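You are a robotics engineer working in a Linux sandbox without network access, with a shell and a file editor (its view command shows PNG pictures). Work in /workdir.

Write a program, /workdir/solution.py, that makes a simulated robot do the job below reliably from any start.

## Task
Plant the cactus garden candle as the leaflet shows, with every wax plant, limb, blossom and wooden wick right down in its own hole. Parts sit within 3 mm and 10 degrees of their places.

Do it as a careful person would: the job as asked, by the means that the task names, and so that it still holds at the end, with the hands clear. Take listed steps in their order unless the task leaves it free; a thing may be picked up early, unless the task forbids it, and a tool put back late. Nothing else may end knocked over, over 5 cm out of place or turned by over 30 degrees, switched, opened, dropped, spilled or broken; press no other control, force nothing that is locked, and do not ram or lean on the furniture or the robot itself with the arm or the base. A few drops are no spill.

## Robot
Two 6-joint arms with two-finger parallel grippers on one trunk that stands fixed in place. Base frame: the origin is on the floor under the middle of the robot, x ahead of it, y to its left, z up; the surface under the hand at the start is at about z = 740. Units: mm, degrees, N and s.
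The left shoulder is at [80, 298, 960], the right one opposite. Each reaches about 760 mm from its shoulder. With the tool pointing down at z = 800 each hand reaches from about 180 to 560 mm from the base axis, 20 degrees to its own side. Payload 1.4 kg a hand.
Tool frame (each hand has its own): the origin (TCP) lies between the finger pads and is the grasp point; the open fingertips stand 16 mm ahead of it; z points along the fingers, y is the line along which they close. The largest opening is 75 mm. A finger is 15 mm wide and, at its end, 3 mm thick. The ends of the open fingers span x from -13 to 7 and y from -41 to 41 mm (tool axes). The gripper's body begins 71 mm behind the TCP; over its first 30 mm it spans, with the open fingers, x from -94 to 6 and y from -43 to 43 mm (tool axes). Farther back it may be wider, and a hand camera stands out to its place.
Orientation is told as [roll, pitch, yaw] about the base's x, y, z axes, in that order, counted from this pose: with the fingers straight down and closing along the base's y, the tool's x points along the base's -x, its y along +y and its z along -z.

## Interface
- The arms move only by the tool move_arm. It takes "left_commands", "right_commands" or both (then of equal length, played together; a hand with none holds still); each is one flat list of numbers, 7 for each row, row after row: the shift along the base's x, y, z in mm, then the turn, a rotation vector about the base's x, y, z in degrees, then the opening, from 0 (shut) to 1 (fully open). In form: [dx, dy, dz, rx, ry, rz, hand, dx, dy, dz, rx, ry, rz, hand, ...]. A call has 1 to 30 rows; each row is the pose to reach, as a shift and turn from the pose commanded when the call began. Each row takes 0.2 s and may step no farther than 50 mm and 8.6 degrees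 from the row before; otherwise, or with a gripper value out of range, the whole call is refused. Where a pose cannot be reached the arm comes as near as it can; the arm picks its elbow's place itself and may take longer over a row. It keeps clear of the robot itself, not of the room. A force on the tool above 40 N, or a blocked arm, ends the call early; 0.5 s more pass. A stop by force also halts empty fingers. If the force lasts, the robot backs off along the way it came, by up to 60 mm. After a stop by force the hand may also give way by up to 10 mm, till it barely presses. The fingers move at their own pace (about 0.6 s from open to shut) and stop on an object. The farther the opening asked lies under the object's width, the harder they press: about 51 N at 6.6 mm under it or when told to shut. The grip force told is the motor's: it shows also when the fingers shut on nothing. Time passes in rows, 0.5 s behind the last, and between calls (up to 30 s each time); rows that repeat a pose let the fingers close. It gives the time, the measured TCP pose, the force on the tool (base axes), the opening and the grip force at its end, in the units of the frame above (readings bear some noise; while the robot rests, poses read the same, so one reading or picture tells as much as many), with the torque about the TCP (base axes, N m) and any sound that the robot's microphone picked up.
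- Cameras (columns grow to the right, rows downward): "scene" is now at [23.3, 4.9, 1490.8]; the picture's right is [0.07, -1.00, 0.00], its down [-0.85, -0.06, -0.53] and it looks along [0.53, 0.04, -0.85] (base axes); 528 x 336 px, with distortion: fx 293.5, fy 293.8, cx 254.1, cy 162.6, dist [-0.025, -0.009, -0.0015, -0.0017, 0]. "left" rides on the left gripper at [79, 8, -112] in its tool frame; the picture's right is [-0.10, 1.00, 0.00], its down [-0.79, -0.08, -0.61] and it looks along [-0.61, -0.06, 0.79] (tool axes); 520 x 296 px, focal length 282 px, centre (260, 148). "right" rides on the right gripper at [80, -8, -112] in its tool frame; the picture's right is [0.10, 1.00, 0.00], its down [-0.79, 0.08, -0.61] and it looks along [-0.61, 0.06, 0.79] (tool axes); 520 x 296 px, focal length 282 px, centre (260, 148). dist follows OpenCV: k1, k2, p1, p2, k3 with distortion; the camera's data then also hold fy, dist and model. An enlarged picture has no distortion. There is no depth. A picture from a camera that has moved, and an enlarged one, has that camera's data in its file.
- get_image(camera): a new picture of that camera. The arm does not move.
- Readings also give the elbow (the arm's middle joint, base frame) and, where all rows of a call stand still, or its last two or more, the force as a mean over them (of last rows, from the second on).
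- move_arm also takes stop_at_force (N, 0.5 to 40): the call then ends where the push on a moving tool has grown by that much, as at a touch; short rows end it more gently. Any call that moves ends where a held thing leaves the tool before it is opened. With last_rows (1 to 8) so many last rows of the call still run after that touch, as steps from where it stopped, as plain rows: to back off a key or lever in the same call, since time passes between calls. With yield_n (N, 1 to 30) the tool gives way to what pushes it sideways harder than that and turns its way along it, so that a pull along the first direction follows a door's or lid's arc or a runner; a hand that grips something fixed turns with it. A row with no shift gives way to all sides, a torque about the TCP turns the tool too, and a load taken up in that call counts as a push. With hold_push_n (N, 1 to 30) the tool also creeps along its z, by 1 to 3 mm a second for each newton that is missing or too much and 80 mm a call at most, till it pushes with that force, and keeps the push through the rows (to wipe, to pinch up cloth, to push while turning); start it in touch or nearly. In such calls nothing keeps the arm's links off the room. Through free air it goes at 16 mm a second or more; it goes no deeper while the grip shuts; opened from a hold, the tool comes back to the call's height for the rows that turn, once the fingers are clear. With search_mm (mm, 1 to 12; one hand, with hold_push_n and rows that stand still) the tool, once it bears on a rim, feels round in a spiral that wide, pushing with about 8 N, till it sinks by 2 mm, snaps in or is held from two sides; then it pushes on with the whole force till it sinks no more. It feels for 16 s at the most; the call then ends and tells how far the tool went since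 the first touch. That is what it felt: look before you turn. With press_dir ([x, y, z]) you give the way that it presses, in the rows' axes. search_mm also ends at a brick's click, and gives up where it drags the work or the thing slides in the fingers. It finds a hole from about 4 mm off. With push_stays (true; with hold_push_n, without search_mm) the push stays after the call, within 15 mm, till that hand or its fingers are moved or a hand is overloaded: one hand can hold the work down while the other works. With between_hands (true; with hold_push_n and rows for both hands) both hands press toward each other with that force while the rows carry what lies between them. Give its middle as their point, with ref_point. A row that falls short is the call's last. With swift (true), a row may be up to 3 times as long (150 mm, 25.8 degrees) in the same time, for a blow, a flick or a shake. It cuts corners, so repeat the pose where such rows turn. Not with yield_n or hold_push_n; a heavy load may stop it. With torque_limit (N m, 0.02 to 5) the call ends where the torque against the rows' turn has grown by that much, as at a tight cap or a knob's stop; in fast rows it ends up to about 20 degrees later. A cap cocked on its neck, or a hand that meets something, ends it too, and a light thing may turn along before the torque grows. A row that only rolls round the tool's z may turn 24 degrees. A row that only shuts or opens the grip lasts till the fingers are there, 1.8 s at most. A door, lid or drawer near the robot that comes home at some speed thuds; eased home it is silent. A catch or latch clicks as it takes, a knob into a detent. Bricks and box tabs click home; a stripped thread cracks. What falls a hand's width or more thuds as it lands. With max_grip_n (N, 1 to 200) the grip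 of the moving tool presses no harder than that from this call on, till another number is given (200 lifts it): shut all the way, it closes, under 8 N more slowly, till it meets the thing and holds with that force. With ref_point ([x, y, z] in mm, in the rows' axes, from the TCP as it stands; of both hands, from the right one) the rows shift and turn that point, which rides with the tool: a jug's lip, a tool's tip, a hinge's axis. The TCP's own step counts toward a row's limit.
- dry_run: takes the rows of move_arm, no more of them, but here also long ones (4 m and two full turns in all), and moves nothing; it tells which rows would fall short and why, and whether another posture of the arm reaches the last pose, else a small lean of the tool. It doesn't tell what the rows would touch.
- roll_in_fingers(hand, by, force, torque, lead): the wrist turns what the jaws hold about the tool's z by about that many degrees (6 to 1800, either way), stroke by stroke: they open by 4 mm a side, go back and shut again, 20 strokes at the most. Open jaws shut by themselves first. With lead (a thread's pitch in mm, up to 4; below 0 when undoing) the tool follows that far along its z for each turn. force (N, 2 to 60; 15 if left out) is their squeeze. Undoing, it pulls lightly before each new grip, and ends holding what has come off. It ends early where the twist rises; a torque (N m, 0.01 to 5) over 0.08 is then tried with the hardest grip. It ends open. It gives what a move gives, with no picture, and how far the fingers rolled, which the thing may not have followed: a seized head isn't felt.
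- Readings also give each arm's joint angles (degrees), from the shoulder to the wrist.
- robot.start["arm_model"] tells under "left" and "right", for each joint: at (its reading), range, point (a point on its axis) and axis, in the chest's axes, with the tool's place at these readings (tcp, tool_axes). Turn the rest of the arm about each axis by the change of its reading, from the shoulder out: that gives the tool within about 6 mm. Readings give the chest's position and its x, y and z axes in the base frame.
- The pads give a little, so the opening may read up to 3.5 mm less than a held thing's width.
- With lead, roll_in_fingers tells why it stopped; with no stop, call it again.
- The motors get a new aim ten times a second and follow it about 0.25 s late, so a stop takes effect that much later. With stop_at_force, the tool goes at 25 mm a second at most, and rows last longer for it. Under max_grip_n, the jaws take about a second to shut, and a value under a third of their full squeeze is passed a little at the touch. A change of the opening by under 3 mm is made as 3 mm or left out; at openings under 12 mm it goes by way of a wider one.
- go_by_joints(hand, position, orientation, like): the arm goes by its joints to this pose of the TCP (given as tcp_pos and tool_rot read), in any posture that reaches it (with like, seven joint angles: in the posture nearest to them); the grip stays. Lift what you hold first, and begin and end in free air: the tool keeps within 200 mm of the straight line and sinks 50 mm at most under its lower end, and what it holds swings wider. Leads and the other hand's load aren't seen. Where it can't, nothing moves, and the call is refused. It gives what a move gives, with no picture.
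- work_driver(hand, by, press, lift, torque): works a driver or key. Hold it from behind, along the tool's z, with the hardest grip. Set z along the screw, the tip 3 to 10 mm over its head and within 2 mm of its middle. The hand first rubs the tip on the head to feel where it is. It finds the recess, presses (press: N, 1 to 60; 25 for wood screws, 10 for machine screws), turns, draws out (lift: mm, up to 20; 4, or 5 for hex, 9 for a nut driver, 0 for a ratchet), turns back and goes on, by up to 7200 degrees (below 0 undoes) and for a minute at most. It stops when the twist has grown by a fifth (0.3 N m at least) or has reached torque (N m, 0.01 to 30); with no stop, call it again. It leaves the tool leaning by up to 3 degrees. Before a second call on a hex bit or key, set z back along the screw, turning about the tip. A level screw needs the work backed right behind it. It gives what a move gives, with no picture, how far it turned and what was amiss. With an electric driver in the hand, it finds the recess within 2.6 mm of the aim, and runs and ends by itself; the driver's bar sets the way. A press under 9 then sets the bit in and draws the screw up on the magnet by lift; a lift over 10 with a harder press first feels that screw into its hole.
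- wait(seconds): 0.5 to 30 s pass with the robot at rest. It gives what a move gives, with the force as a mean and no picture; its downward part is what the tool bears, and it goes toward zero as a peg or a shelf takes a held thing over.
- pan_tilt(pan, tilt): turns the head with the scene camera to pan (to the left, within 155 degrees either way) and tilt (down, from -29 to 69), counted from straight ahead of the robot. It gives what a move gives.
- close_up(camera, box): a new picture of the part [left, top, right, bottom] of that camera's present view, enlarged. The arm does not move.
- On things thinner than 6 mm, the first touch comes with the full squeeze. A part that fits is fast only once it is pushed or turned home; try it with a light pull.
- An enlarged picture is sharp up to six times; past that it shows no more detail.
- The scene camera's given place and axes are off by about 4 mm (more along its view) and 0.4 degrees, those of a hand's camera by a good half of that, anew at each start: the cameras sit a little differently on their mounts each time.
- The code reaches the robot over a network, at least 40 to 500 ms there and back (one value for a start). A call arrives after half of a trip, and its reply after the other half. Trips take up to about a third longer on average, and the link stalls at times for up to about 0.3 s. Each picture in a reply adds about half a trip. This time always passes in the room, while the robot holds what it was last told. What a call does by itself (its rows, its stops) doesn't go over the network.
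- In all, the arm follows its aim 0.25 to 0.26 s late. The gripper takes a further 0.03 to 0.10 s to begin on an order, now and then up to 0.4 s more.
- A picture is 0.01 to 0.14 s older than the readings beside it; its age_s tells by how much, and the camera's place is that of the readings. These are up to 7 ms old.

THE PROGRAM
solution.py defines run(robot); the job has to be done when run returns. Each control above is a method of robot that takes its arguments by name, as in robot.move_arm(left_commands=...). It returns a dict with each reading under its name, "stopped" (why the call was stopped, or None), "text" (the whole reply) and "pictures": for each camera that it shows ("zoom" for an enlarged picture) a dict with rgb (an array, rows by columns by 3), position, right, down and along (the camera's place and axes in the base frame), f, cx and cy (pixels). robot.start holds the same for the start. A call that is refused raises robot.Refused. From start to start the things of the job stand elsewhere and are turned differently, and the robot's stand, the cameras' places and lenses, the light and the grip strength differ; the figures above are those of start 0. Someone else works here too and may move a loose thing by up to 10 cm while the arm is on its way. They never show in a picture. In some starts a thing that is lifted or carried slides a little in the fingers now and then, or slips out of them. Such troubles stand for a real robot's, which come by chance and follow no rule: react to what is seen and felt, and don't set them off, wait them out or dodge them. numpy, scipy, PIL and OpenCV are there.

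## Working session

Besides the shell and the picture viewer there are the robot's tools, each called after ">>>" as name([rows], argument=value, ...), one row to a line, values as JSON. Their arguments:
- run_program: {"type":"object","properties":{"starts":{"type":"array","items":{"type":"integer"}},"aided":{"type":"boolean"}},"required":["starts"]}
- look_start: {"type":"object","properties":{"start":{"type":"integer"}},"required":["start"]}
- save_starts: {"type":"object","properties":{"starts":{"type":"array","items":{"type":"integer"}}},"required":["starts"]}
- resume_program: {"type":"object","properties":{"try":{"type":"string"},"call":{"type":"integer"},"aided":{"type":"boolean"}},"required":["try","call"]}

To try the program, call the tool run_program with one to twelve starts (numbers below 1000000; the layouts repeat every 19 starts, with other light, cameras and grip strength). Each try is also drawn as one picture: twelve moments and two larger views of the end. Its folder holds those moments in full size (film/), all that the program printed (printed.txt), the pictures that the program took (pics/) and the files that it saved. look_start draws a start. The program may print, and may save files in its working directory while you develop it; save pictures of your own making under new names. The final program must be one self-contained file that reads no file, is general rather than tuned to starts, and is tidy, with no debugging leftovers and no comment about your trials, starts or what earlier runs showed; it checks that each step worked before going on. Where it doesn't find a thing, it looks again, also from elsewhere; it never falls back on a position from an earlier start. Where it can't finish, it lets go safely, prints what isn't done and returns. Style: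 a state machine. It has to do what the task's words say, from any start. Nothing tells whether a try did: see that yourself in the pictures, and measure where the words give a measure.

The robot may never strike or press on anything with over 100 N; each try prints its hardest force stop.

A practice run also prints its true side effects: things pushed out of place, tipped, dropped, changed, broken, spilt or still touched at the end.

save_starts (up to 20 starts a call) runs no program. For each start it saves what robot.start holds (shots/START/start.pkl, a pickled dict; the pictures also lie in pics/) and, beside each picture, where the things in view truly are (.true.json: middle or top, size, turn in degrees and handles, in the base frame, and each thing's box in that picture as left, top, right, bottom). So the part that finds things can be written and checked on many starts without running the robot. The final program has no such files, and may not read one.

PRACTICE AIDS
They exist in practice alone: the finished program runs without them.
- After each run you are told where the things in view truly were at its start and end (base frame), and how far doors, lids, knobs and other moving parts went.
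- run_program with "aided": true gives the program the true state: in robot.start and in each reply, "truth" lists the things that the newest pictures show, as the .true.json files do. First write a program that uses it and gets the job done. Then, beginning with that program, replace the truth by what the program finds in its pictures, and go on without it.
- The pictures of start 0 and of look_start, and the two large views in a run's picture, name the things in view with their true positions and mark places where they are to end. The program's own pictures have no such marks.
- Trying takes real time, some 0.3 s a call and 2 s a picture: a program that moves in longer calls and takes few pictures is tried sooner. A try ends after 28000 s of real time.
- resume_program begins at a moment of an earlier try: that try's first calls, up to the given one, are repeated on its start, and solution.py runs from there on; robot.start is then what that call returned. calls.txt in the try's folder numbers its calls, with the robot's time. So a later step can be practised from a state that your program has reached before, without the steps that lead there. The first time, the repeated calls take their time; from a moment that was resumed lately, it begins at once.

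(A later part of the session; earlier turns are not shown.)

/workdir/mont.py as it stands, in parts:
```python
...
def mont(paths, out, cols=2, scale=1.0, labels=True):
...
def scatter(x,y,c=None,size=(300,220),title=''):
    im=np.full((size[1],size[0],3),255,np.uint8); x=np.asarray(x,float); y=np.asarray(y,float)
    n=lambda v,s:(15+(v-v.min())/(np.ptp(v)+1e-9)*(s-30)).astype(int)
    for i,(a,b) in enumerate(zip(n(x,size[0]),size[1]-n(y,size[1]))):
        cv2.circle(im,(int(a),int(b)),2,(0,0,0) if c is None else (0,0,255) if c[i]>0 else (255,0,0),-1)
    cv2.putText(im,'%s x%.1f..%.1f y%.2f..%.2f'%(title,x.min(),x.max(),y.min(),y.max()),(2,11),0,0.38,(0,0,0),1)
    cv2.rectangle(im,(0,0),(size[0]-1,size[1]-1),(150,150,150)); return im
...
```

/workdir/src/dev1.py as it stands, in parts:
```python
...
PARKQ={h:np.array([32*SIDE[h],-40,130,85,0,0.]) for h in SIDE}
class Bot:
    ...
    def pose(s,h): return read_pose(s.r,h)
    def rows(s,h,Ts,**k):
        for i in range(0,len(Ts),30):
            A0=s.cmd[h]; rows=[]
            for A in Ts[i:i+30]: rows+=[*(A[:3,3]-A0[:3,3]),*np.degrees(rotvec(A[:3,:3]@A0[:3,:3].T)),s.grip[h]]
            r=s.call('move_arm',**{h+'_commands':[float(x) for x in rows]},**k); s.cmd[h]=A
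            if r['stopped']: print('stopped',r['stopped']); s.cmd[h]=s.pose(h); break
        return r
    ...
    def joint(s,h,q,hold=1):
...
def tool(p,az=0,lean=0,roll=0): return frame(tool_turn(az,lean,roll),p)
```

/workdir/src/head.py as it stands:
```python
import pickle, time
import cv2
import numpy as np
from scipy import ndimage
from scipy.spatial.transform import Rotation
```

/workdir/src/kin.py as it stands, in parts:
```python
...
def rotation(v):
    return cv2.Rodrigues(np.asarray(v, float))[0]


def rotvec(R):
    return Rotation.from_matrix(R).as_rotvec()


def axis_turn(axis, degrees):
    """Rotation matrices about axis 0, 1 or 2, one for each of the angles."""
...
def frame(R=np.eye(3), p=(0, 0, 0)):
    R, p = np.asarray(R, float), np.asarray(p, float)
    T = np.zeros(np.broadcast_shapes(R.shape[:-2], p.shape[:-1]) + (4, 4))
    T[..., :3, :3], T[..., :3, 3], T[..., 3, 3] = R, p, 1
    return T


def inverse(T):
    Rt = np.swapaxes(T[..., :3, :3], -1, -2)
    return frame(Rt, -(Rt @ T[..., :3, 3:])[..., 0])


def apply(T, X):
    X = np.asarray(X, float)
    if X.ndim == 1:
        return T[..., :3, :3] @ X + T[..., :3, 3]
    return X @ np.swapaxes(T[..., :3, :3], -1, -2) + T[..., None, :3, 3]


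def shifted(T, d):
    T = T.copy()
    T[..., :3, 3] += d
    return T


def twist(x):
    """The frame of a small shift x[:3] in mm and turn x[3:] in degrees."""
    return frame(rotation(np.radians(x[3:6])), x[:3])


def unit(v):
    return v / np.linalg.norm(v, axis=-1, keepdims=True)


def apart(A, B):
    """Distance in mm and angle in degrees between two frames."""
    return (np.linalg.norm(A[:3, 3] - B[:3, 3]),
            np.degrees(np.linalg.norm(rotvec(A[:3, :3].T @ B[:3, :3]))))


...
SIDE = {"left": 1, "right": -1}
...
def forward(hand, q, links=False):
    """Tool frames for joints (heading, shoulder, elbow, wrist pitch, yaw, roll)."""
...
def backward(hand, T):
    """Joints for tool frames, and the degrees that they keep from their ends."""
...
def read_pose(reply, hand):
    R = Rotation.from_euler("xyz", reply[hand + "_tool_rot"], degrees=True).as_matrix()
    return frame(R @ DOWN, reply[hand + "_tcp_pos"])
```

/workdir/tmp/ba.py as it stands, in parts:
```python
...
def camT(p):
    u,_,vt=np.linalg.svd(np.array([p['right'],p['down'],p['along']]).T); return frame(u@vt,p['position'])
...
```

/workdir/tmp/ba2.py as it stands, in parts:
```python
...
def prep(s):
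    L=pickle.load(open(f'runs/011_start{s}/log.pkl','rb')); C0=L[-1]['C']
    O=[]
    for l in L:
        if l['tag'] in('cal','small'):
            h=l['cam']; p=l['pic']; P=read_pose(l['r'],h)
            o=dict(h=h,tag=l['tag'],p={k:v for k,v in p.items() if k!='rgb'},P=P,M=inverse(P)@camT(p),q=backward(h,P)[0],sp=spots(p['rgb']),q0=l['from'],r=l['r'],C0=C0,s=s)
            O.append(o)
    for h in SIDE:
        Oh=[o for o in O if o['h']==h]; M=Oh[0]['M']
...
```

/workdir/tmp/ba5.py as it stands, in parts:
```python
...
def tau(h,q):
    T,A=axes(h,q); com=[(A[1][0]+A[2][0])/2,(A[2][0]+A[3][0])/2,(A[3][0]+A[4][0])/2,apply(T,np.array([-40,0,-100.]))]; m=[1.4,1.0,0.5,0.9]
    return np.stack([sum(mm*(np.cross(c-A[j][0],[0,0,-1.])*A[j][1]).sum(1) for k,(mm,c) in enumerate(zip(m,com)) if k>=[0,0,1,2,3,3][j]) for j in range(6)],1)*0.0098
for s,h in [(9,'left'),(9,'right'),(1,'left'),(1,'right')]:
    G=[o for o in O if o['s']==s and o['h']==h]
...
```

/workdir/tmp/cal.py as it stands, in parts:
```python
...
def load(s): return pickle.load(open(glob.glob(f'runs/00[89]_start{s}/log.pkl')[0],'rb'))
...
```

```bash
cd /workdir && cat > tmp/ba6.py <<'EOF'
exec(open('tmp/ba.py').read().split("if __name__")[0])
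O,L=pickle.load(open('tmp/obs4.pkl','rb'))
for a,b in zip(O,O[1:]):
    if b['tag']=='small' and apart(a['P'],b['P'])[0]<25:
        X=np.array([0,0,137.]); h=a['h']
        dt=apply(inverse(a['C'])@b['C'],X)-X
        dc=apply(inverse(camT(a['p']))@camT(b['p']),X)-X
        dp=apply(inverse(a['P']@a['M'])@b['P']@a['M'],X)-X
        print(a['s'],h,dt,dc-dt,dp-dt,b['q']-a['q'],b['p'].get('age_s'))
print(O[0]['p'])
EOF
python tmp/ba6.py
```

```text
9 left [-3.78  2.25 -6.67] [-0.64 -0.32 -0.31] [-1.11 -0.51 -0.04] [-0.86  0.23 -1.71  1.59 -0.04 -1.06] 0.091
9 left [3.87 1.86 0.16] [-0.62  0.65  1.18] [-0.59  0.98  1.44] [-0.21  0.74 -1.19  0.3  -0.02 -0.32] 0.094
9 left [-7.35 -5.75  1.59] [ 0.82 -0.18 -1.24] [ 0.75 -0.03 -1.39] [ 0.14 -0.7   1.97 -0.55  0.01  0.26] 0.08
9 right [0.96 0.3  3.81] [0.69 0.82 1.69] [0.91 0.8  1.55] [ 0.61 -0.32  1.24 -1.08  0.14  0.59] 0.075
9 right [-7.37 -0.45 -6.84] [-0.75 -0.61 -1.97] [-0.6  -0.63 -1.88] [-1.2   0.58 -2.28  0.84 -0.03 -1.22] 0.104
9 right [ 0.29 -1.45  0.04] [ 0.86 -0.46 -0.37] [ 1.35 -0.25 -0.56] [ 0.35  0.    0.18 -0.16 -0.06  0.45] 0.077
9 right [-0.69 -7.8  -3.39] [ 0.05  0.22 -0.03] [-0.   -0.29  0.16] [ 0.67 -0.96  2.19 -0.98 -0.01  0.59] 0.096
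9 right [-1.15  9.45  1.4 ] [-1.28  0.06  0.4 ] [-1.18  0.43  0.56] [-1.09  0.13 -1.5   0.67  0.08 -1.04] 0.091
9 right [ 3.93  6.3  -4.15] [0.4  0.22 0.53] [0.44 0.25 0.41] [ 0.84 -1.4  -0.02  1.08 -0.27  0.63] 0.093
9 right [-2.54  1.81  3.25] [-0.99 -0.68 -0.48] [-1.46 -0.66 -0.52] [-0.4   0.8  -0.94  0.04  0.12 -0.34] 0.075
9 right [-4.95 -1.36  1.81] [-0.07  0.36 -0.1 ] [0.38 0.13 0.04] [-0.56  0.84 -0.68 -0.02 -0.   -0.54] 0.081
1 left [ 1.77  1.66 -0.17] [-0.45  1.11  1.66] [-0.14  1.07  1.49] [-0.4  -0.   -0.3   0.08  0.11 -0.21] 0.107
1 left [-7.32  2.46 -2.27] [ 0.72 -1.14 -1.96] [ 0.64 -0.78 -2.09] [ 0.26 -1.5   1.65  0.18 -0.11  0.19] 0.106
1 left [ 6.21 -0.29 -1.8 ] [-1.13 -0.1   0.86] [-1.13 -0.06  1.01] [ 0.09  0.63 -1.27  0.36  0.09  0.09] 0.104
1 left [-1.59  3.88  1.63] [-1.58 -0.87 -0.84] [-1.86 -0.99 -0.97] [-0.28  0.49 -1.05  0.36  0.01 -0.38] 0.08
1 left [ 7.24 -6.   -6.81] [2.29 0.64 1.14] [2.02 0.65 1.26] [ 0.57 -1.93  2.77 -0.4  -0.02  0.51] 0.088
1 left [-1.89  1.4   3.36] [ 0.44 -0.5   0.34] [ 0.7  -0.53  0.4 ] [ 0.17  0.18  0.15 -1.13 -0.09  0.17] 0.087
1 left [-0.52 -1.47 -1.98] [-0.4  -0.37  0.16] [-0.24 -0.09  0.09] [-0.29 -0.11  0.08  0.08 -0.08 -0.3 ] 0.083
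1 left [-3.79  0.66  3.55] [-0.41  0.19 -0.37] [-0.69 -0.15 -0.08] [-0.02  0.65 -0.55 -0.77  0.02 -0.1 ] 0.09
1 left [ 1.96 -6.93  0.34] [2.32 0.55 0.55] [2.14 0.65 0.5 ] [ 0.43 -0.54  2.08 -1.03 -0.1   0.3 ] 0.09
1 left [ 0.1  10.26 -1.94] [-0.07 -0.17  0.01] [-0.54 -0.29 -0.06] [ 0.11  0.44 -2.65  1.39  0.03  0.14] 0.089
1 left [-4.18 -6.6   3.29] [-1.77 -0.45 -0.41] [-1.57 -0.25 -0.16] [-0.84  0.19  1.25 -1.04  0.08 -0.75] 0.097
1 left [ 6.74 -6.18 10.36] [0.41 0.9  0.57] [0.54 0.75 0.98] [ 0.83 -0.68  3.97 -2.5  -0.06  0.54] 0.11
1 left [-6.   -1.38 -6.62] [ 0.51 -1.22 -1.19] [ 0.32 -1.37 -1.37] [-1.16 -0.02 -1.    0.6  -0.05 -1.17] 0.108
1 left [ -1.65  12.58 -11.06] [0.58 0.32 1.16] [0.55 0.48 1.46] [ 0.41  0.4  -4.27  3.22 -0.02  0.41] 0.107
1 right [-2.07 -0.8   0.48] [-1.24 -0.17  0.41] [-1.33  0.11  0.6 ] [-0.58  0.12 -0.01 -0.1   0.13 -0.47] 0.081
1 right [-0.39 -0.68 -2.98] [ 1.28  0.14 -0.3 ] [ 1.48  0.02 -0.65] [ 0.29 -0.38  0.12  0.71 -0.08  0.2 ] 0.102
1 right [ 4.95  1.99 -3.83] [ 0.19 -0.02 -0.31] [ 0.25  0.14 -0.23] [ 0.91 -0.73  0.2   0.3  -0.11  0.98] 0.111
1 right [-3.03  6.48 -1.13] [1.23 0.04 0.42] [ 1.07 -0.13  0.62] [ 0.08  0.21 -1.49  0.51 -0.01  0.01] 0.083
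1 right [-2.02  7.86 -3.78] [-0.25 -0.51  0.7 ] [-0.35 -0.55  0.24] [-0.09  0.09 -1.94  1.22 -0.06  0.35] 0.096
1 right [ 2.88 -7.02  0.96] [ 1.52  1.08 -0.25] [ 1.43  0.99 -0.27] [ 0.21 -0.42  1.88 -0.66  0.06  0.35] 0.104
1 right [-4.41  3.65  4.01] [-2.28 -1.05  0.22] [-1.95 -1.21  0.68] [-0.43  1.14 -1.67 -0.26 -0.06 -0.37] 0.103
{'position': array([ 327.9,  117.6, 1020. ]), 'right': array([0.36, 0.93, 0.05]), 'down': array([ 0.61, -0.27,  0.74]), 'along': array([ 0.71, -0.24, -0.67]), 'f': 282.0, 'cx': 260.0, 'cy': 148.0, 'age_s': 0.101}
```

```bash
cd /workdir && cat > tmp/ba7.py <<'EOF'
exec(open('tmp/ba5.py').read().split("for s,h in")[0])
ALL={s:[l for l in pickle.load(open(f'runs/011_start{s}/log.pkl','rb')) if l['tag'] in('cal','small')] for s in(9,1)}
for s,h in [(9,'left'),(9,'right'),(1,'left'),(1,'right')]:
    G=[o for o in O if o['s']==s and o['h']==h]
    M=np.mean([o['M'] for o in G],0); u,_,vt=np.linalg.svd(M[:3,:3]); M[:3,:3]=u@vt
    C=np.array([o['C'] for o in G])
    A=[l for l in ALL[s] if l['cam']==h]; Q=np.array([backward(h,camT(l['pic'])@inverse(M))[0] for l in A])
    ii=[[l['r']['t'] for l in A].index(o['r']['t']) for o in G]; q=Q[ii]; t=tau(h,q)
    small=np.array([o['tag']=='small' for o in G])
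    for w in (0.05,0.15,0.4,1.0):
        S=[np.sign(Q[0]-A[0]['from'])]
        for a,b in zip(Q,Q[1:]): S.append(np.clip(S[-1]+(b-a)/w,-1,1))
        d=np.array(S)[ii]
        sig=np.r_[[3]*6,[3,3,3,1,1,1],[10,10,10,1,1,1],[1]*6,[1]*6]
        def f(x):
            P=twist(x[12:18])@forward(h,q+x[:6]+x[18:24]*t+x[24:30]*d)@M@twist(x[6:12])
            E=inverse(P)@C
            return np.r_[np.c_[apply(E,np.array([0,0,200.])),np.degrees(Rotation.from_matrix(E[:,:3,:3]).as_rotvec())*2].ravel()-np.tile([0,0,200,0,0,0],len(q)),0.3*x/sig]
        r=least_squares(f,np.zeros(30),x_scale=sig); E=r.fun[:-30].reshape(-1,6)*[1,1,1,.5,.5,.5]
        print(s,h,w,E[~small].std(0),E[small].std(0),r.x[24:30])
    print('   cmd-read',np.array([Q[i]-A[i+1]['from'] for i in range(len(A)-1)]).std(0))
EOF
python tmp/ba7.py
```

```text
9 left 0.05 [0.53 0.39 0.58 0.1  0.09 0.09] [0.3  0.32 0.22 0.11 0.08 0.05] [-0.08 -0.02  0.01 -0.02 -0.05 -0.02]
9 left 0.15 [0.53 0.39 0.58 0.1  0.09 0.09] [0.36 0.22 0.21 0.1  0.06 0.06] [-0.08 -0.02  0.01 -0.02 -0.04 -0.01]
9 left 0.4 [0.55 0.4  0.56 0.09 0.09 0.09] [0.39 0.29 0.28 0.1  0.05 0.07] [-0.08 -0.02  0.01 -0.02 -0.03 -0.02]
9 left 1.0 [0.56 0.42 0.55 0.09 0.1  0.09] [0.4  0.46 0.39 0.09 0.05 0.08] [-0.08 -0.01  0.01 -0.02 -0.01 -0.02]
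   cmd-read [0.17 0.36 0.42 0.32 0.19 0.24]
9 right 0.05 [0.51 0.31 0.39 0.12 0.1  0.08] [0.49 0.24 0.33 0.11 0.06 0.09] [-0.08  0.01  0.03  0.02 -0.06 -0.01]
9 right 0.15 [0.51 0.31 0.39 0.12 0.1  0.08] [0.46 0.26 0.36 0.11 0.06 0.09] [-0.08  0.01  0.03  0.02 -0.05 -0.01]
9 right 0.4 [0.51 0.32 0.38 0.12 0.1  0.08] [0.57 0.29 0.41 0.11 0.07 0.1 ] [-0.07  0.01  0.02  0.01 -0.06 -0.01]
9 right 1.0 [0.49 0.3  0.39 0.12 0.1  0.08] [0.59 0.36 0.5  0.11 0.08 0.11] [-0.07  0.01  0.02  0.01 -0.06 -0.01]
   cmd-read [0.16 0.36 0.33 0.27 0.2  0.22]
1 left 0.05 [0.56 0.41 0.31 0.1  0.1  0.1 ] [0.59 0.16 0.31 0.08 0.08 0.05] [-0.09 -0.01  0.01  0.   -0.07 -0.03]
1 left 0.15 [0.56 0.41 0.31 0.11 0.1  0.1 ] [0.64 0.14 0.33 0.07 0.08 0.05] [-0.09 -0.01  0.01  0.   -0.07 -0.03]
1 left 0.4 [0.56 0.42 0.3  0.1  0.1  0.1 ] [0.83 0.25 0.45 0.07 0.09 0.06] [-0.08 -0.01  0.01  0.01 -0.06 -0.03]
1 left 1.0 [0.58 0.43 0.29 0.1  0.1  0.09] [0.89 0.33 0.5  0.07 0.1  0.07] [-0.07 -0.01  0.01  0.01 -0.07 -0.03]
   cmd-read [0.11 0.39 0.42 0.29 0.2  0.22]
1 right 0.05 [0.45 0.38 0.37 0.1  0.11 0.09] [0.5  0.25 0.15 0.05 0.05 0.03] [-0.08 -0.01  0.01 -0.01 -0.01 -0.01]
1 right 0.15 [0.45 0.38 0.37 0.1  0.11 0.09] [0.51 0.23 0.15 0.06 0.04 0.03] [-0.08 -0.01  0.02 -0.01 -0.03 -0.01]
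1 right 0.4 [0.43 0.38 0.37 0.1  0.11 0.09] [0.73 0.31 0.12 0.06 0.05 0.05] [-0.08 -0.    0.02 -0.01 -0.03 -0.01]
1 right 1.0 [0.47 0.4  0.38 0.1  0.1  0.1 ] [0.83 0.36 0.13 0.06 0.06 0.06] [-0.07 -0.    0.02 -0.01 -0.05  0.  ]
   cmd-read [0.12 0.38 0.37 0.28 0.19 0.19]
```

```bash
cd /workdir && cat > tmp/ba8.py <<'EOF'
exec(open('tmp/ba5.py').read().split("for s,h in")[0])
sys.path.insert(0,'.'); from mont import *; ims=[]
for s,h in [(9,'left'),(9,'right'),(1,'left'),(1,'right')]:
    A=[l for l in pickle.load(open(f'runs/011_start{s}/log.pkl','rb')) if l['tag'] in('cal','small') and l['cam']==h]
    Q=np.array([backward(h,read_pose(l['r'],h))[0] for l in A])[:-1]; Cm=np.array([l['from'] for l in A])
    mv=Cm[1:]-Cm[:-1]; e=Q-Cm[1:]
    for j in range(6): ims.append(scatter(np.arcsinh(mv[:,j]),e[:,j],Q[:,j]-np.median(Q[:,j])))
mont(ims,'tmp/a.png',6)
EOF
python tmp/ba8.py
```

```text
(no output)
```

View /workdir/tmp/a.png

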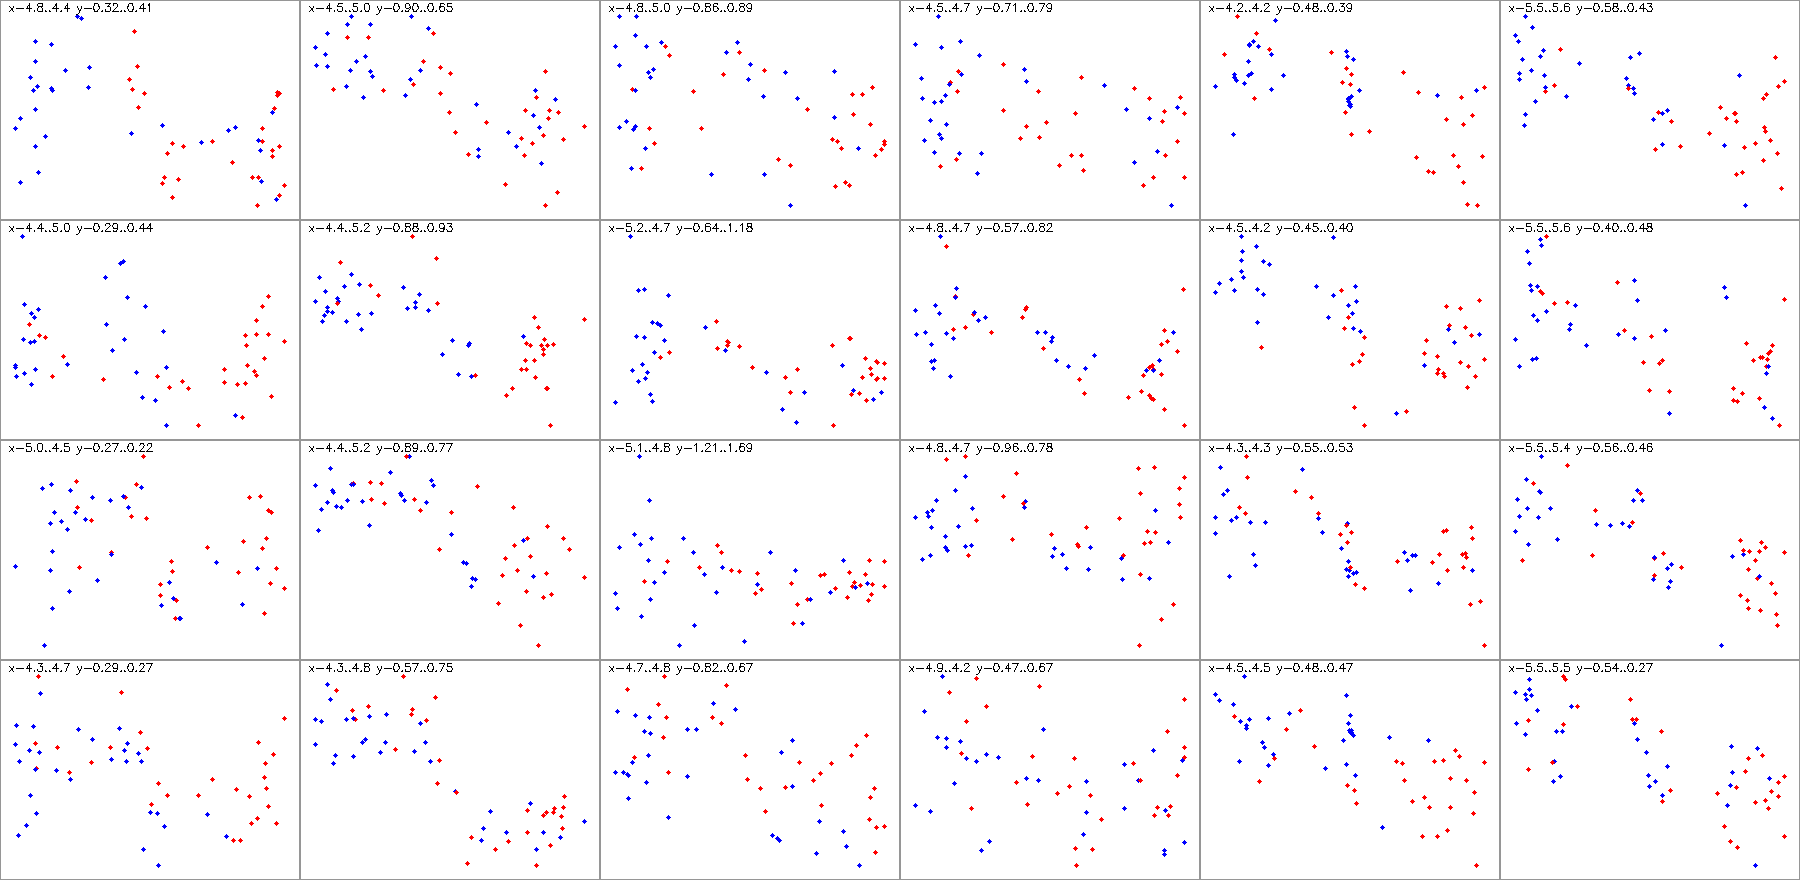

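```bash
cd /workdir
cat > tmp/e.py <<'EOF'
def run(robot):
    b=Bot(robot); h='right'; rng=np.random.default_rng(0)
    b.joint('left',PARKQ['left'])
    FR=np.array([.25,.6,.5,.4,.35,.35])
    for G0 in (tool([600,-100,900],20,40),tool([480,-250,900],-10,15,30)):
      for mode in ('uni','uni_slow','dither','dither1'):
        for rep in range(2):
            G=shifted(G0,rng.normal(0,8,3)); qg=backward(h,G)[0]
            b.joint(h,shifted(G,[0,0,30]+rng.normal(0,10,3)))
            up=backward(h,shifted(G,[0,0,8]))[0]-qg
            s=np.where(abs(up)>0.15,np.sign(up),1); off=s*np.maximum(abs(up),0)+s*FR*1.0
            bias=-s*FR if mode.startswith('uni') else np.zeros(6); out=[]
            for it in range(4):
                qc=qg+bias
                if mode=='uni': Q=[qc+(off+s*FR*1.5)*k for k in(1,1,.5,.2,0,0)]
                elif mode=='uni_slow': Q=[qc+(off+s*FR*1.5)*k for k in(1,1,.7,.5,.35,.25,.17,.1,.05,0,0)]
                elif mode=='dither': Q=[qc+s*FR*k for k in(2.2,2.2,-1.8,-1.8,1.5,1.5,-1.3,-1.3,1.1,1.1,-.9,-.9,.7,.7,0)]
                else: Q=[qc+s*FR*k for k in(3,-2.7,2.4,-2.2,2,-1.8,1.6,-1.4,1.2,-1,.8,-.6,0)]
                b.rows(h,list(forward(h,np.array(Q))))
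                P=b.pose(h); e=backward(h,P)[0]-qg; out.append(P[:3,3]-G[:3,3]); bias=bias-e*0.8
            print(mode,*[o.round(1) for o in out],bias)
EOF
cat src/head.py src/kin.py src/dev1.py tmp/e.py > solution.py
```

```text
(no output)
```

>>> run_program(starts=[1])

```text
start 1: the program crashed; ended at 75 s after 33 calls; force stops 0; side effects: none; picture: runs/012_start1/film.png
truly, at the start (base frame, mm): large barrel cactus middle [619.0, 114.0, 772.0], turned 89.0 degrees; tall cactus trunk middle [621.0, 225.0, 764.0], turned 0.0 degrees; small barrel cactus middle [590.0, 402.0, 759.0], turned 138.0 degrees; cactus arm middle [397.0, -313.0, 769.0], turned -81.0 degrees; cactus arm middle [603.0, -378.0, 769.0], turned -171.0 degrees; small cactus pad middle [558.0, 125.0, 774.0], turned -90.0 degrees; small cactus pad middle [558.0, 200.0, 774.0], turned -90.0 degrees; pink blossom middle [508.0, 231.0, 760.0], turned -109.0 degrees; orange blossom middle [519.0, -350.0, 760.0], turned 123.0 degrees; purple rosette middle [476.0, -218.0, 763.0], turned -139.0 degrees; green rosette middle [469.0, -71.0, 762.0], turned -157.0 degrees; red rosette middle [470.0, 315.0, 763.0], turned -23.0 degrees; blue rosette middle [458.0, 88.0, 762.0], turned -88.0 degrees; white rosette middle [493.0, 33.0, 762.0], turned -71.0 degrees; wooden wick middle [463.0, -345.0, 769.0], turned -90.0 degrees; wooden wick middle [463.0, -420.0, 769.0], turned -90.0 degrees
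truly, at the end (base frame, mm): large barrel cactus middle [619.0, 114.0, 772.0], turned 89.0 degrees; tall cactus trunk middle [621.0, 225.0, 764.0], turned 0.0 degrees; small barrel cactus middle [590.0, 402.0, 759.0], turned 138.0 degrees; large cactus pad middle [653.0, -270.0, 785.0], turned 0.0 degrees; cactus arm middle [397.0, -313.0, 769.0], turned -81.0 degrees; cactus arm middle [603.0, -378.0, 769.0], turned -171.0 degrees; small cactus pad middle [558.0, 125.0, 774.0], turned -90.0 degrees; small cactus pad middle [558.0, 200.0, 774.0], turned -90.0 degrees; pink blossom middle [508.0, 231.0, 760.0], turned -109.0 degrees; yellow blossom middle [558.0, -270.0, 765.0], turned -90.0 degrees; purple rosette middle [476.0, -218.0, 763.0], turned -139.0 degrees; green rosette middle [469.0, -71.0, 762.0], turned -157.0 degrees; red rosette middle [470.0, 315.0, 763.0], turned -23.0 degrees; blue rosette middle [458.0, 88.0, 762.0], turned -88.0 degrees; white rosette middle [493.0, 33.0, 762.0], turned -71.0 degrees; concrete trough middle [613.0, -70.0, 767.0], turned -90.0 degrees
uni [-0.6 -3.3 -4.8] [-0.3  0.1 -0.5] [ 0.6 -0.1 -1.3] [-0.4  0.7 -0.3] [-0.11  0.46 -0.38  0.3  -0.28 -0.06]
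uni [-1.3 -2.4 -6. ] [ 0.4 -1.2 -0.2] [-0.   1.1  1. ] [ 0.7 -0.3 -0.4] [-0.13  0.57 -0.37  0.34 -0.18 -0.07]
uni_slow [-1.2 -2.2 -4.4] [ 0.2 -0.3 -0.8] [ 0.  -0.8 -1.2] [ 0.   0.2 -0.8] [-0.08  0.36 -0.26  0.2  -0.25 -0.1 ]
uni_slow [-0.5 -2.6 -5.3] [ 0.  -0.6 -0.9] [0.  0.2 0. ] [ 0.4 -0.1  0.7] [-0.02  0.41  0.   -0.03 -0.42  0.01]
dither [ 0.8 -1.5 -0.5] [-0.5  0.   0.7] [-0.2  1.  -0.2] [-0.7  0.5  0.2] [ 0.04  0.14 -0.18  0.04 -0.27  0.03]
dither [-0.8 -1.2 -4.1] [0.7 0.7 3.5] [ 0.1 -1.1 -1.4] [-0.2  2.1  0.9] [-0.01 -0.09 -0.02  0.04 -0.05 -0.13]
Traceback (most recent call last):
  File "solution.py", line 188, in run
    b.rows(h,list(forward(h,np.array(Q))))
    ~~~~~~^^^^^^^^^^^^^^^^^^^^^^^^^^^^^^^^
  File "solution.py", line 138, in rows
    r=s.call('move_arm',**{h+'_commands':[float(x) for x in rows]},**k); s.cmd[h]=A
  File "solution.py", line 132, in call
    r=getattr(s.robot,name)(**k); s.r.update(r); return r
Refused: row 2 steps farther than a row can; nothing moved
```

```bash
cd /workdir && df -h . | tail -1 && du -sh runs && mkdir -p old && mv src/kin0.py src/dev0.py old/ && cp src/kin.py src/10_kin.py && python - <<'EOF'
s=open('/workdir/src/10_kin.py').read()
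s=s.replace('''    """The frame of a small shift x[:3] in mm and turn x[3:] in degrees."""
    return frame(rotation(np.radians(x[3:6])), x[:3])''','''    """Frames of small shifts x[..., :3] in mm and turns x[..., 3:] in degrees."""
    if x.ndim == 1:
        return frame(rotation(np.radians(x[3:])), x[:3])
    return frame(Rotation.from_rotvec(x[:, 3:], degrees=True).as_matrix(), x[:, :3])''')
open('/workdir/src/10_kin.py','w').write(s)
EOF
cat > src/00_head.py <<'EOF'
import cv2
import numpy as np
from scipy import ndimage
from scipy.spatial import ConvexHull, cKDTree
from scipy.spatial.distance import cdist
from scipy.spatial.transform import Rotation


EOF
cat > src/20_board.py <<'EOF'


# --------------------------------------------------------------- the board
# Places are told in the board's frame: x and y from the middle of the trough,
# x toward the leaflet, and z from the floor.
TABLE, BOARD, STAND_TOP, WAX, RIM = 740.0, 749.0, 763.0, 783.0, 785.0
CHAMFER = 0.8
ROUND, WIDE_SLOT, THIN_SLOT = (5.6, 5.6), (5.0, 12.0), (2.6, 12.6)
TROUGH_HOLES = {
    "large barrel": (26, 98, ROUND), "trunk": (30, 5, WIDE_SLOT), "large pad": (30, -94, WIDE_SLOT),
    "left wick": (2, 55, THIN_SLOT), "right wick": (2, -48, THIN_SLOT),
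    "purple rosette": (-34, 112, ROUND), "green rosette": (-34, 68, ROUND), "small barrel": (-32, 20, ROUND),
    "red rosette": (-34, -28, ROUND), "blue rosette": (-34, -71, ROUND), "white rosette": (-34, -114, ROUND)}
STANDS = np.array([(x, side * y, STAND_TOP) for x in (40, -55, -150) for y in (200, 275, 350) for side in (1, -1)])
SLOTTED_STANDS = {(40, 275), (40, -200), (-55, 200), (-55, 275), (-150, -275), (-150, -350)}
ROUND_STANDS = np.array([stand for stand in STANDS if tuple(stand[:2]) not in SLOTTED_STANDS])
MARKS = np.vstack([[(x, y, WAX) for x, y, _ in TROUGH_HOLES.values()], ROUND_STANDS])
MARK_SIZES = np.array([size for _, _, size in TROUGH_HOLES.values()] + [ROUND] * len(ROUND_STANDS))
EOF
cat > src/30_view.py <<'EOF'


# ----------------------------------------------------------------- pictures
def given_pose(picture):
    u, _, vt = np.linalg.svd(np.array([picture["right"], picture["down"], picture["along"]]).T)
    return frame(u @ vt, picture["position"])


class View:
    """A picture with the place of its camera."""

    def __init__(self, picture, pose):
        self.rgb, self.f = np.asarray(picture["rgb"]), picture["f"]
        self.centre = np.array([picture["cx"], picture["cy"]], float)
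        self.size = np.array(self.rgb.shape[1::-1])
        self.given, self.pose = given_pose(picture), pose

    @property
    def eye(self):
        return self.pose[:3, 3]

    def project(self, X, pose=None):
        Y = apply(inverse(self.pose if pose is None else pose), X)
        return self.centre + self.f * Y[..., :2] / np.maximum(Y[..., 2:], 1)

    def rays(self, uv):
        d = (np.asarray(uv, float) - self.centre) / self.f
        return unit(np.concatenate([d, np.ones_like(d[..., :1])], -1)) @ self.pose[:3, :3].T

    def ground(self, uv, z):
        d = self.rays(uv)
        return self.eye + d * (z - self.eye[2]) / d[..., 2:]

    def scale(self, X):
        """Pixels to the millimetre at these places."""
        return self.f / np.maximum((X - self.eye) @ self.pose[:3, 2], 1)

    def shows(self, X, border=0):
        uv = self.project(X)
        return ((uv > border) & (uv < self.size - border)).all(-1) & (self.scale(X) < self.f / 30)


def dark_spots(rgb, size):
    """Column, row and area of the dark spots up to that size on even ground."""
    grey = cv2.GaussianBlur(rgb[..., :2].mean(2).astype(np.float32), (0, 0), 0.6)
    ground = cv2.morphologyEx(grey, cv2.MORPH_CLOSE, np.ones((size, size)))
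    dark = 1 - grey / (ground + 1)
    labels, _ = ndimage.label((dark > 0.22) & (ground > 50))
    spots = []
    for label, (rows, cols) in enumerate(ndimage.find_objects(labels), 1):
        window = np.s_[max(rows.start - 3, 0):rows.stop + 3, max(cols.start - 3, 0):cols.stop + 3]
        spot = (labels[window] == label).astype(np.uint8)
        extent = (rows.stop - rows.start, cols.stop - cols.start)
        if spot.shape != (extent[0] + 6, extent[1] + 6) or max(extent) > 2.5 * size or spot.sum() < 4:
            continue
        near = cv2.dilate(spot, np.ones((3, 3))) > 0
        ring = grey[window][(cv2.dilate(spot, np.ones((5, 5))) > 0) & ~near]
        peak = dark[window][near].max()
        if peak > 0.3 and ring.min() > 0.72 * np.median(ring):
            weight = np.clip(dark[window] / peak - 0.3, 0, 0.4) * near / 0.4
            row, col = ndimage.center_of_mass(weight)
            spots.append((cols.start - 2.5 + col, rows.start - 2.5 + row, weight.sum()))
    return np.array(spots).reshape(-1, 3)


def dark_mouths(view, holes, sizes):
    """Middles and areas in pixels of the dark parts of chamfered holes, and the sine of the view's slope."""
    sight = unit(holes - view.eye)
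    sine = np.maximum(-sight[:, 2], 0.05)
    away = unit(sight * [1, 1, 0])
    hidden = CHAMFER * np.maximum(np.sqrt(1 - sine ** 2) / sine - 1, 0)
    share = np.maximum(1 - hidden * (np.abs(away[:, :2]) / sizes).max(1), 0.01)
    area = sizes.prod(1) * np.where(sizes[:, 0] == sizes[:, 1], np.pi / 4, 1) * share * sine
    slant = sight @ view.pose[:3, 2]
    return holes + away * hidden[:, None] / 2 - [0, 0, CHAMFER], area * view.scale(holes) ** 2 / np.maximum(slant, 0.3), sine


def find_trough(points):
    """The board's frame from dark spots that were laid out at the height of the wax."""
    spots, holes = points @ [1, 1j, 0], MARKS[:len(TROUGH_HOLES)] @ [1, 1j, 0]
    tree, best = cKDTree(points[:, :2]), (0, None)
    for a, b in ((5, 10), (0, 2), (6, 9)):
        factors = (spots[:, None] - spots) / (holes[a] - holes[b])
        for i, j in np.argwhere(np.abs(np.abs(factors) - 1) < 0.05):
            laid = (np.append(holes, 0) - holes[a]) * factors[i, j] + spots[i]
            misses = tree.query(np.c_[laid.real, laid.imag][:-1])[0]
            score = np.maximum(1 - (misses / 4) ** 2, 0).sum()
            if score > best[0]:
                best = score, frame(axis_turn(2, np.angle(factors[i, j], deg=True)), [laid[-1].real, laid[-1].imag, 0])
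    return best[1] if best[0] > 7 else None


class Calibration:
    """Learns a camera's errors from the holes of the trough and the stands.

    model(reading, x) gives the camera's frames for rows x of errors. These have
    a lasting part of about `spread`, and a part of about `play` that differs
    from picture to picture.
    """

    def __init__(self, model, spread, play):
        self.model, self.spread, self.play = model, np.array(spread, float), np.array(play, float)
        self.prior = np.zeros(len(spread))
        self.errors, self.doubt = self.prior.copy(), np.diag(self.spread ** 2)
        self.sightings = []

    def linearise(self, reading, view, X):
        steps = np.vstack([np.zeros(len(self.errors)), 0.01 * np.eye(len(self.errors))])
        uv = view.project(X, self.model(reading, self.errors + steps))
        return uv[0], np.moveaxis(uv[1:] - uv[0], 0, -1) / 0.01

    def match(self, reading, view, free):
        """Pairs the free holes with dark spots, by the largest set of pairs that agree."""
        X, areas, sine = dark_mouths(view, MARKS, MARK_SIZES)
        seen = free & view.shows(X, -25) & (sine > 0.22) & (areas > 3)
        if not seen.any():
            return X[:0], X[:0, :2]
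        X, areas = X[seen], areas[seen]
        spots = dark_spots(view.rgb, int(np.clip(9 * view.scale(X).max(), 11, 61)) | 1)
        uv, J = self.linearise(reading, view, X)
        fits = (spots[:, 2] > 0.5 * areas[:, None]) & (spots[:, 2] < 1.5 * areas[:, None] + 12)
        noise = (0.4 + 0.5 * np.sqrt(self.doubt[0, 0])) ** 2 * np.eye(2)

        def misfits(x, doubt):
            S = np.linalg.inv(J @ doubt @ J.transpose(0, 2, 1) + noise)
            miss = spots[:, :2] - (uv + J @ x)[:, None]
            return miss, S, np.where(fits, np.einsum("nmi,nij,nmj->nm", miss, S, miss), np.inf)

        def grow(i, j):
            x, doubt, pairs, cost = 0 * self.errors, self.doubt + np.diag(self.play ** 2), {}, 0
            while True:
                miss, S, misfit = misfits(x, doubt)
                if pairs:
                    misfit[list(pairs)] = misfit[:, list(pairs.values())] = np.inf
                    i, j = np.unravel_index(misfit.argmin(), misfit.shape)
                if misfit[i, j] > 14:
                    return len(pairs) - cost / 20, pairs
                gain = doubt @ J[i].T @ S[i]
                x, doubt, cost = x + gain @ miss[i, j], doubt - gain @ J[i] @ doubt, cost + misfit[i, j]
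                pairs[i] = j

        first = misfits(0 * self.errors, self.doubt + np.diag(self.play ** 2))[2]
        seeds = sorted(map(tuple, np.argwhere(first < 14)), key=lambda pair: first[pair])
        best, tried = (0, {}), set()
        for seed in seeds[:40]:
            if seed not in tried:
                grown = grow(*seed)
                tried |= set(grown[1].items())
                best = max(best, grown, key=lambda found: found[0])
        return X[list(best[1])], spots[list(best[1].values()), :2]

    def weigh(self, reading, view, X, seen):
        """Slopes and misses of one picture, and the weights that allow for its play."""
        uv, J = self.linearise(reading, view, X)
        J, miss = J.reshape(-1, len(self.errors)), (seen - uv).ravel()
        noise = np.repeat(0.15 ** 2 + (0.08 * view.scale(X)) ** 2, 2)
        play = J * self.play ** 2 @ J.T
        left = noise * np.linalg.solve(play + J @ self.doubt @ J.T + np.diag(noise), miss)
        return J, miss, np.linalg.inv(play + np.diag(noise + left ** 2))

    def learn(self, reading, view, free):
        """Takes in a picture; gives the errors at that picture and the number of holes found."""
        X, seen = self.match(reading, view, free)
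        if len(X) < (2 if len(self.sightings) > 4 else 7):
            return self.errors, 0
        if len(X) > 3:
            self.sightings = self.sightings[:12] + self.sightings[12:][-24:] + [(reading, view, X, seen)]
            for _ in range(4 if len(self.sightings) < 8 else 1):
                H, g = np.diag(self.spread ** -2.0), (self.prior - self.errors) / self.spread ** 2
                for J, miss, W in [self.weigh(*sighting) for sighting in self.sightings]:
                    H, g = H + J.T @ W @ J, g + J.T @ W @ miss
                self.doubt = np.linalg.inv(H)
                self.errors = self.errors + self.doubt @ g
        J, miss, W = self.weigh(reading, view, X, seen)
        return self.errors + self.play ** 2 * (J.T @ W @ miss), len(X)
EOF
cat > tmp/t_cal.py <<'EOF'
import pickle,time,sys
for f in ('00_head','10_kin','20_board','30_view'): exec(open(f'src/{f}.py').read())
np.set_printoptions(precision=2,suppress=True,linewidth=190)
for s in (9,1):
    L=pickle.load(open(f'runs/011_start{s}/log.pkl','rb')); C0=L[-1]['C']
    V=[View(l['pic'],given_pose(l['pic'])) for l in L if l['tag']=='board']
    t=time.time(); F=find_trough(V[1].ground(dark_spots(V[1].rgb,13)[:,:2],WAX)); print(F[:3,3],np.degrees(rotvec(F[:3,:3])),time.time()-t)
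    B=inverse(F); free=np.ones(len(MARKS),bool)
    cal=Calibration(lambda r,x:shifted(frame(twist(x)[...,:3,:3]@r[:3,:3],r[:3,3]),x[...,:3]),[12,12,8,1,1,1],[1e-3]*6)
    for v in (V[1],V[0],V[2]):
        v.pose=B@v.given; print(cal.learn(v.pose,v,free))
    for h in SIDE:
        A=[l for l in L if l['tag'] in('cal','small') and l['cam']==h]
        M=inverse(read_pose(A[0]['r'],h))@given_pose(A[0]['pic']); S=frame(p=[60,300*SIDE[h],960])
        model=lambda q,x:B@S@twist(x[...,6:12])@inverse(S)@forward(h,q+x[...,:6])@M@twist(x[...,12:])
        cal=Calibration(model,[2,2,2,2.5,2.5,3, 10,10,4,.7,1.2,1, 2,2,2,.3,.3,.3],[.1,.05,.06,.08,.1,.08]+[0]*12)
        out=[];t=time.time()
        for l in A:
            q=backward(h,given_pose(l['pic'])@inverse(M))[0]; v=View(l['pic'],model(q,cal.errors)); P0=v.pose
            x,n=cal.learn(q,v,free); P=model(q,x)
            out.append('%d:%.1f'%(n,np.linalg.norm(apply(P,np.array([0,0,150.]))-apply(P0,np.array([0,0,150.])))))
        print(s,h,'%.1fs'%(time.time()-t),cal.errors,'\n',' '.join(out))
        print(M)
EOF
python tmp/t_cal.py
```

```text
/dev/vda        252G  2.5G   79G   4% /
1.1G	runs
[513.11 -17.43   0.  ] [0.   0.   1.11] 0.015077829360961914
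(array([11.8 , 42.76,  0.51, -2.56,  0.77, -1.23]), 15)
(array([-1.53, -6.17,  4.23,  0.35,  0.11,  0.23]), 9)
(array([-2.12, -6.97,  4.37,  0.4 ,  0.08,  0.25]), 8)
9 left 1.1s [ 0.94  1.05 -0.14  3.98  0.47  0.19  9.89 -6.8  -5.87 -0.06 -1.21  0.23 -2.56  1.37  0.86 -0.17 -0.02  0.15] 
 11:9.6 14:1.6 0:0.0 13:1.2 8:3.7 0:0.0 12:1.3 13:1.0 9:3.8 9:1.5 9:1.7 9:1.0 13:1.7 10:2.0 13:2.5 12:0.9 11:1.3 10:0.9 11:0.8 8:0.6 10:1.3 10:1.1 10:1.1 10:0.9 6:0.3 11:1.7 6:0.4 11:1.0 10:0.7 9:0.9 13:0.5 11:1.2 10:0.9 10:1.3 10:1.3 10:1.3 7:0.9 14:0.7 6:0.6 10:0.3 7:0.3 12:0.5 8:0.1 12:0.6 8:1.0 7:0.8 8:0.9 7:0.4 10:0.8 12:1.1 9:0.5 13:0.9 13:0.6 5:0.3 14:0.9 11:1.0 2:1.4 2:1.3 2:1.7 2:0.9
[[  -0.1    -0.79   -0.61   80.  ]
 [   1.     -0.08   -0.06    7.49]
 [  -0.     -0.61    0.79 -111.09]
 [   0.      0.      0.      1.  ]]
9 right 1.1s [ 0.98  1.34  0.39 -0.67  0.08 -0.75  4.61 -6.79 -0.61 -0.04 -1.41  0.24  0.6   4.47  1.45 -0.11 -0.02 -0.07] 
 9:7.0 0:0.0 14:5.5 0:0.0 10:3.1 11:1.8 13:0.7 12:0.7 12:2.0 9:0.9 9:1.3 12:1.0 7:1.3 13:0.5 7:0.5 14:1.6 10:0.9 8:0.8 15:1.3 13:0.6 3:0.8 3:0.8 3:0.7 3:0.2 11:0.4 5:2.5 12:0.6 5:1.5 12:0.8 10:0.4 6:0.4 5:1.4 8:0.3 8:0.9 9:0.7 8:0.6 9:0.7 10:0.3 10:0.4 7:0.8 11:0.4 6:0.6 9:0.9 11:0.8 10:0.7 10:0.7 11:1.0 10:1.0 11:0.8 5:1.0 12:0.2 7:0.3 13:0.8 6:0.8 15:0.5 8:1.2 5:0.7 5:0.5 5:0.5 5:1.2
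[[   0.1    -0.79   -0.61   79.61]
 [   1.      0.08    0.06   -7.6 ]
 [   0.     -0.61    0.79 -111.2 ]
 [   0.      0.      0.      1.  ]]
[613.08 -70.22   0.  ] [0.   0.   0.18] 0.018317222595214844
(array([ 5.13, -9.05, -8.61,  0.49, -0.08,  0.23]), 14)
(array([ 7.05, -0.78, -8.9 ,  0.02,  0.02, -0.03]), 9)
(array([ 8.12,  0.13, -8.7 , -0.04,  0.08, -0.05]), 9)
1 left 1.2s [ 0.13  1.14  0.25 -1.34  0.28  2.76 -5.8  -4.6  -0.1   0.04 -1.26  0.03 -1.66  1.85 -0.4  -0.1   0.02  0.16] 
 9:6.5 0:0.0 0:0.0 12:3.7 12:2.6 0:0.0 9:1.7 10:1.0 10:1.0 10:1.3 9:0.8 9:0.7 14:0.5 10:0.6 7:0.8 7:1.4 10:1.6 5:0.4 13:1.1 11:1.8 7:1.6 8:0.7 7:1.6 7:1.4 13:1.5 6:0.5 9:1.1 11:0.5 9:0.7 10:0.3 10:0.7 10:0.6 9:1.1 9:1.1 9:1.0 9:1.0 13:1.7 13:0.9 8:0.6 14:1.4 11:0.6 9:1.4 8:1.1 8:1.0 9:1.1 9:1.0 9:1.3 9:0.9 5:0.9 8:0.7 6:0.5 8:1.3 12:1.6 6:0.7 11:0.5 11:1.5 9:0.9 8:1.1 8:1.4 9:1.4
[[  -0.1    -0.79   -0.61   79.96]
 [   1.     -0.08   -0.06    7.57]
 [   0.     -0.61    0.79 -111.81]
 [   0.      0.      0.      1.  ]]
1 right 1.1s [ 0.37  1.12 -0.57  0.14 -0.79 -4.71 -1.3   1.49 -0.04 -0.06 -0.52  0.09 -2.66  0.2   3.63  0.08 -0.02  0.09] 
 10:5.3 0:0.0 9:1.8 8:6.0 7:1.9 0:0.0 10:1.8 12:1.0 6:0.8 5:0.7 6:1.1 6:0.9 14:0.6 14:1.1 4:1.0 6:1.9 10:1.0 7:0.7 14:0.7 12:1.1 11:0.4 11:1.3 10:0.4 11:0.5 10:1.4 10:0.6 5:0.5 9:0.9 7:1.1 4:0.3 11:0.1 12:0.4 7:1.3 5:1.4 7:1.3 7:0.6 8:1.0 12:0.8 5:0.6 8:0.8 9:0.6 13:1.4 6:1.6 7:1.1 6:0.9 6:0.8 6:0.9 6:0.8 9:1.5 7:0.2 9:0.5 9:0.7 11:0.6 9:1.0 12:0.3 11:1.1 10:0.5 11:0.8 11:1.2 11:1.4
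[[   0.1    -0.79   -0.61   79.67]
 [   1.      0.08    0.06   -7.52]
 [   0.     -0.61    0.79 -111.58]
 [   0.      0.      0.      1.  ]]
```

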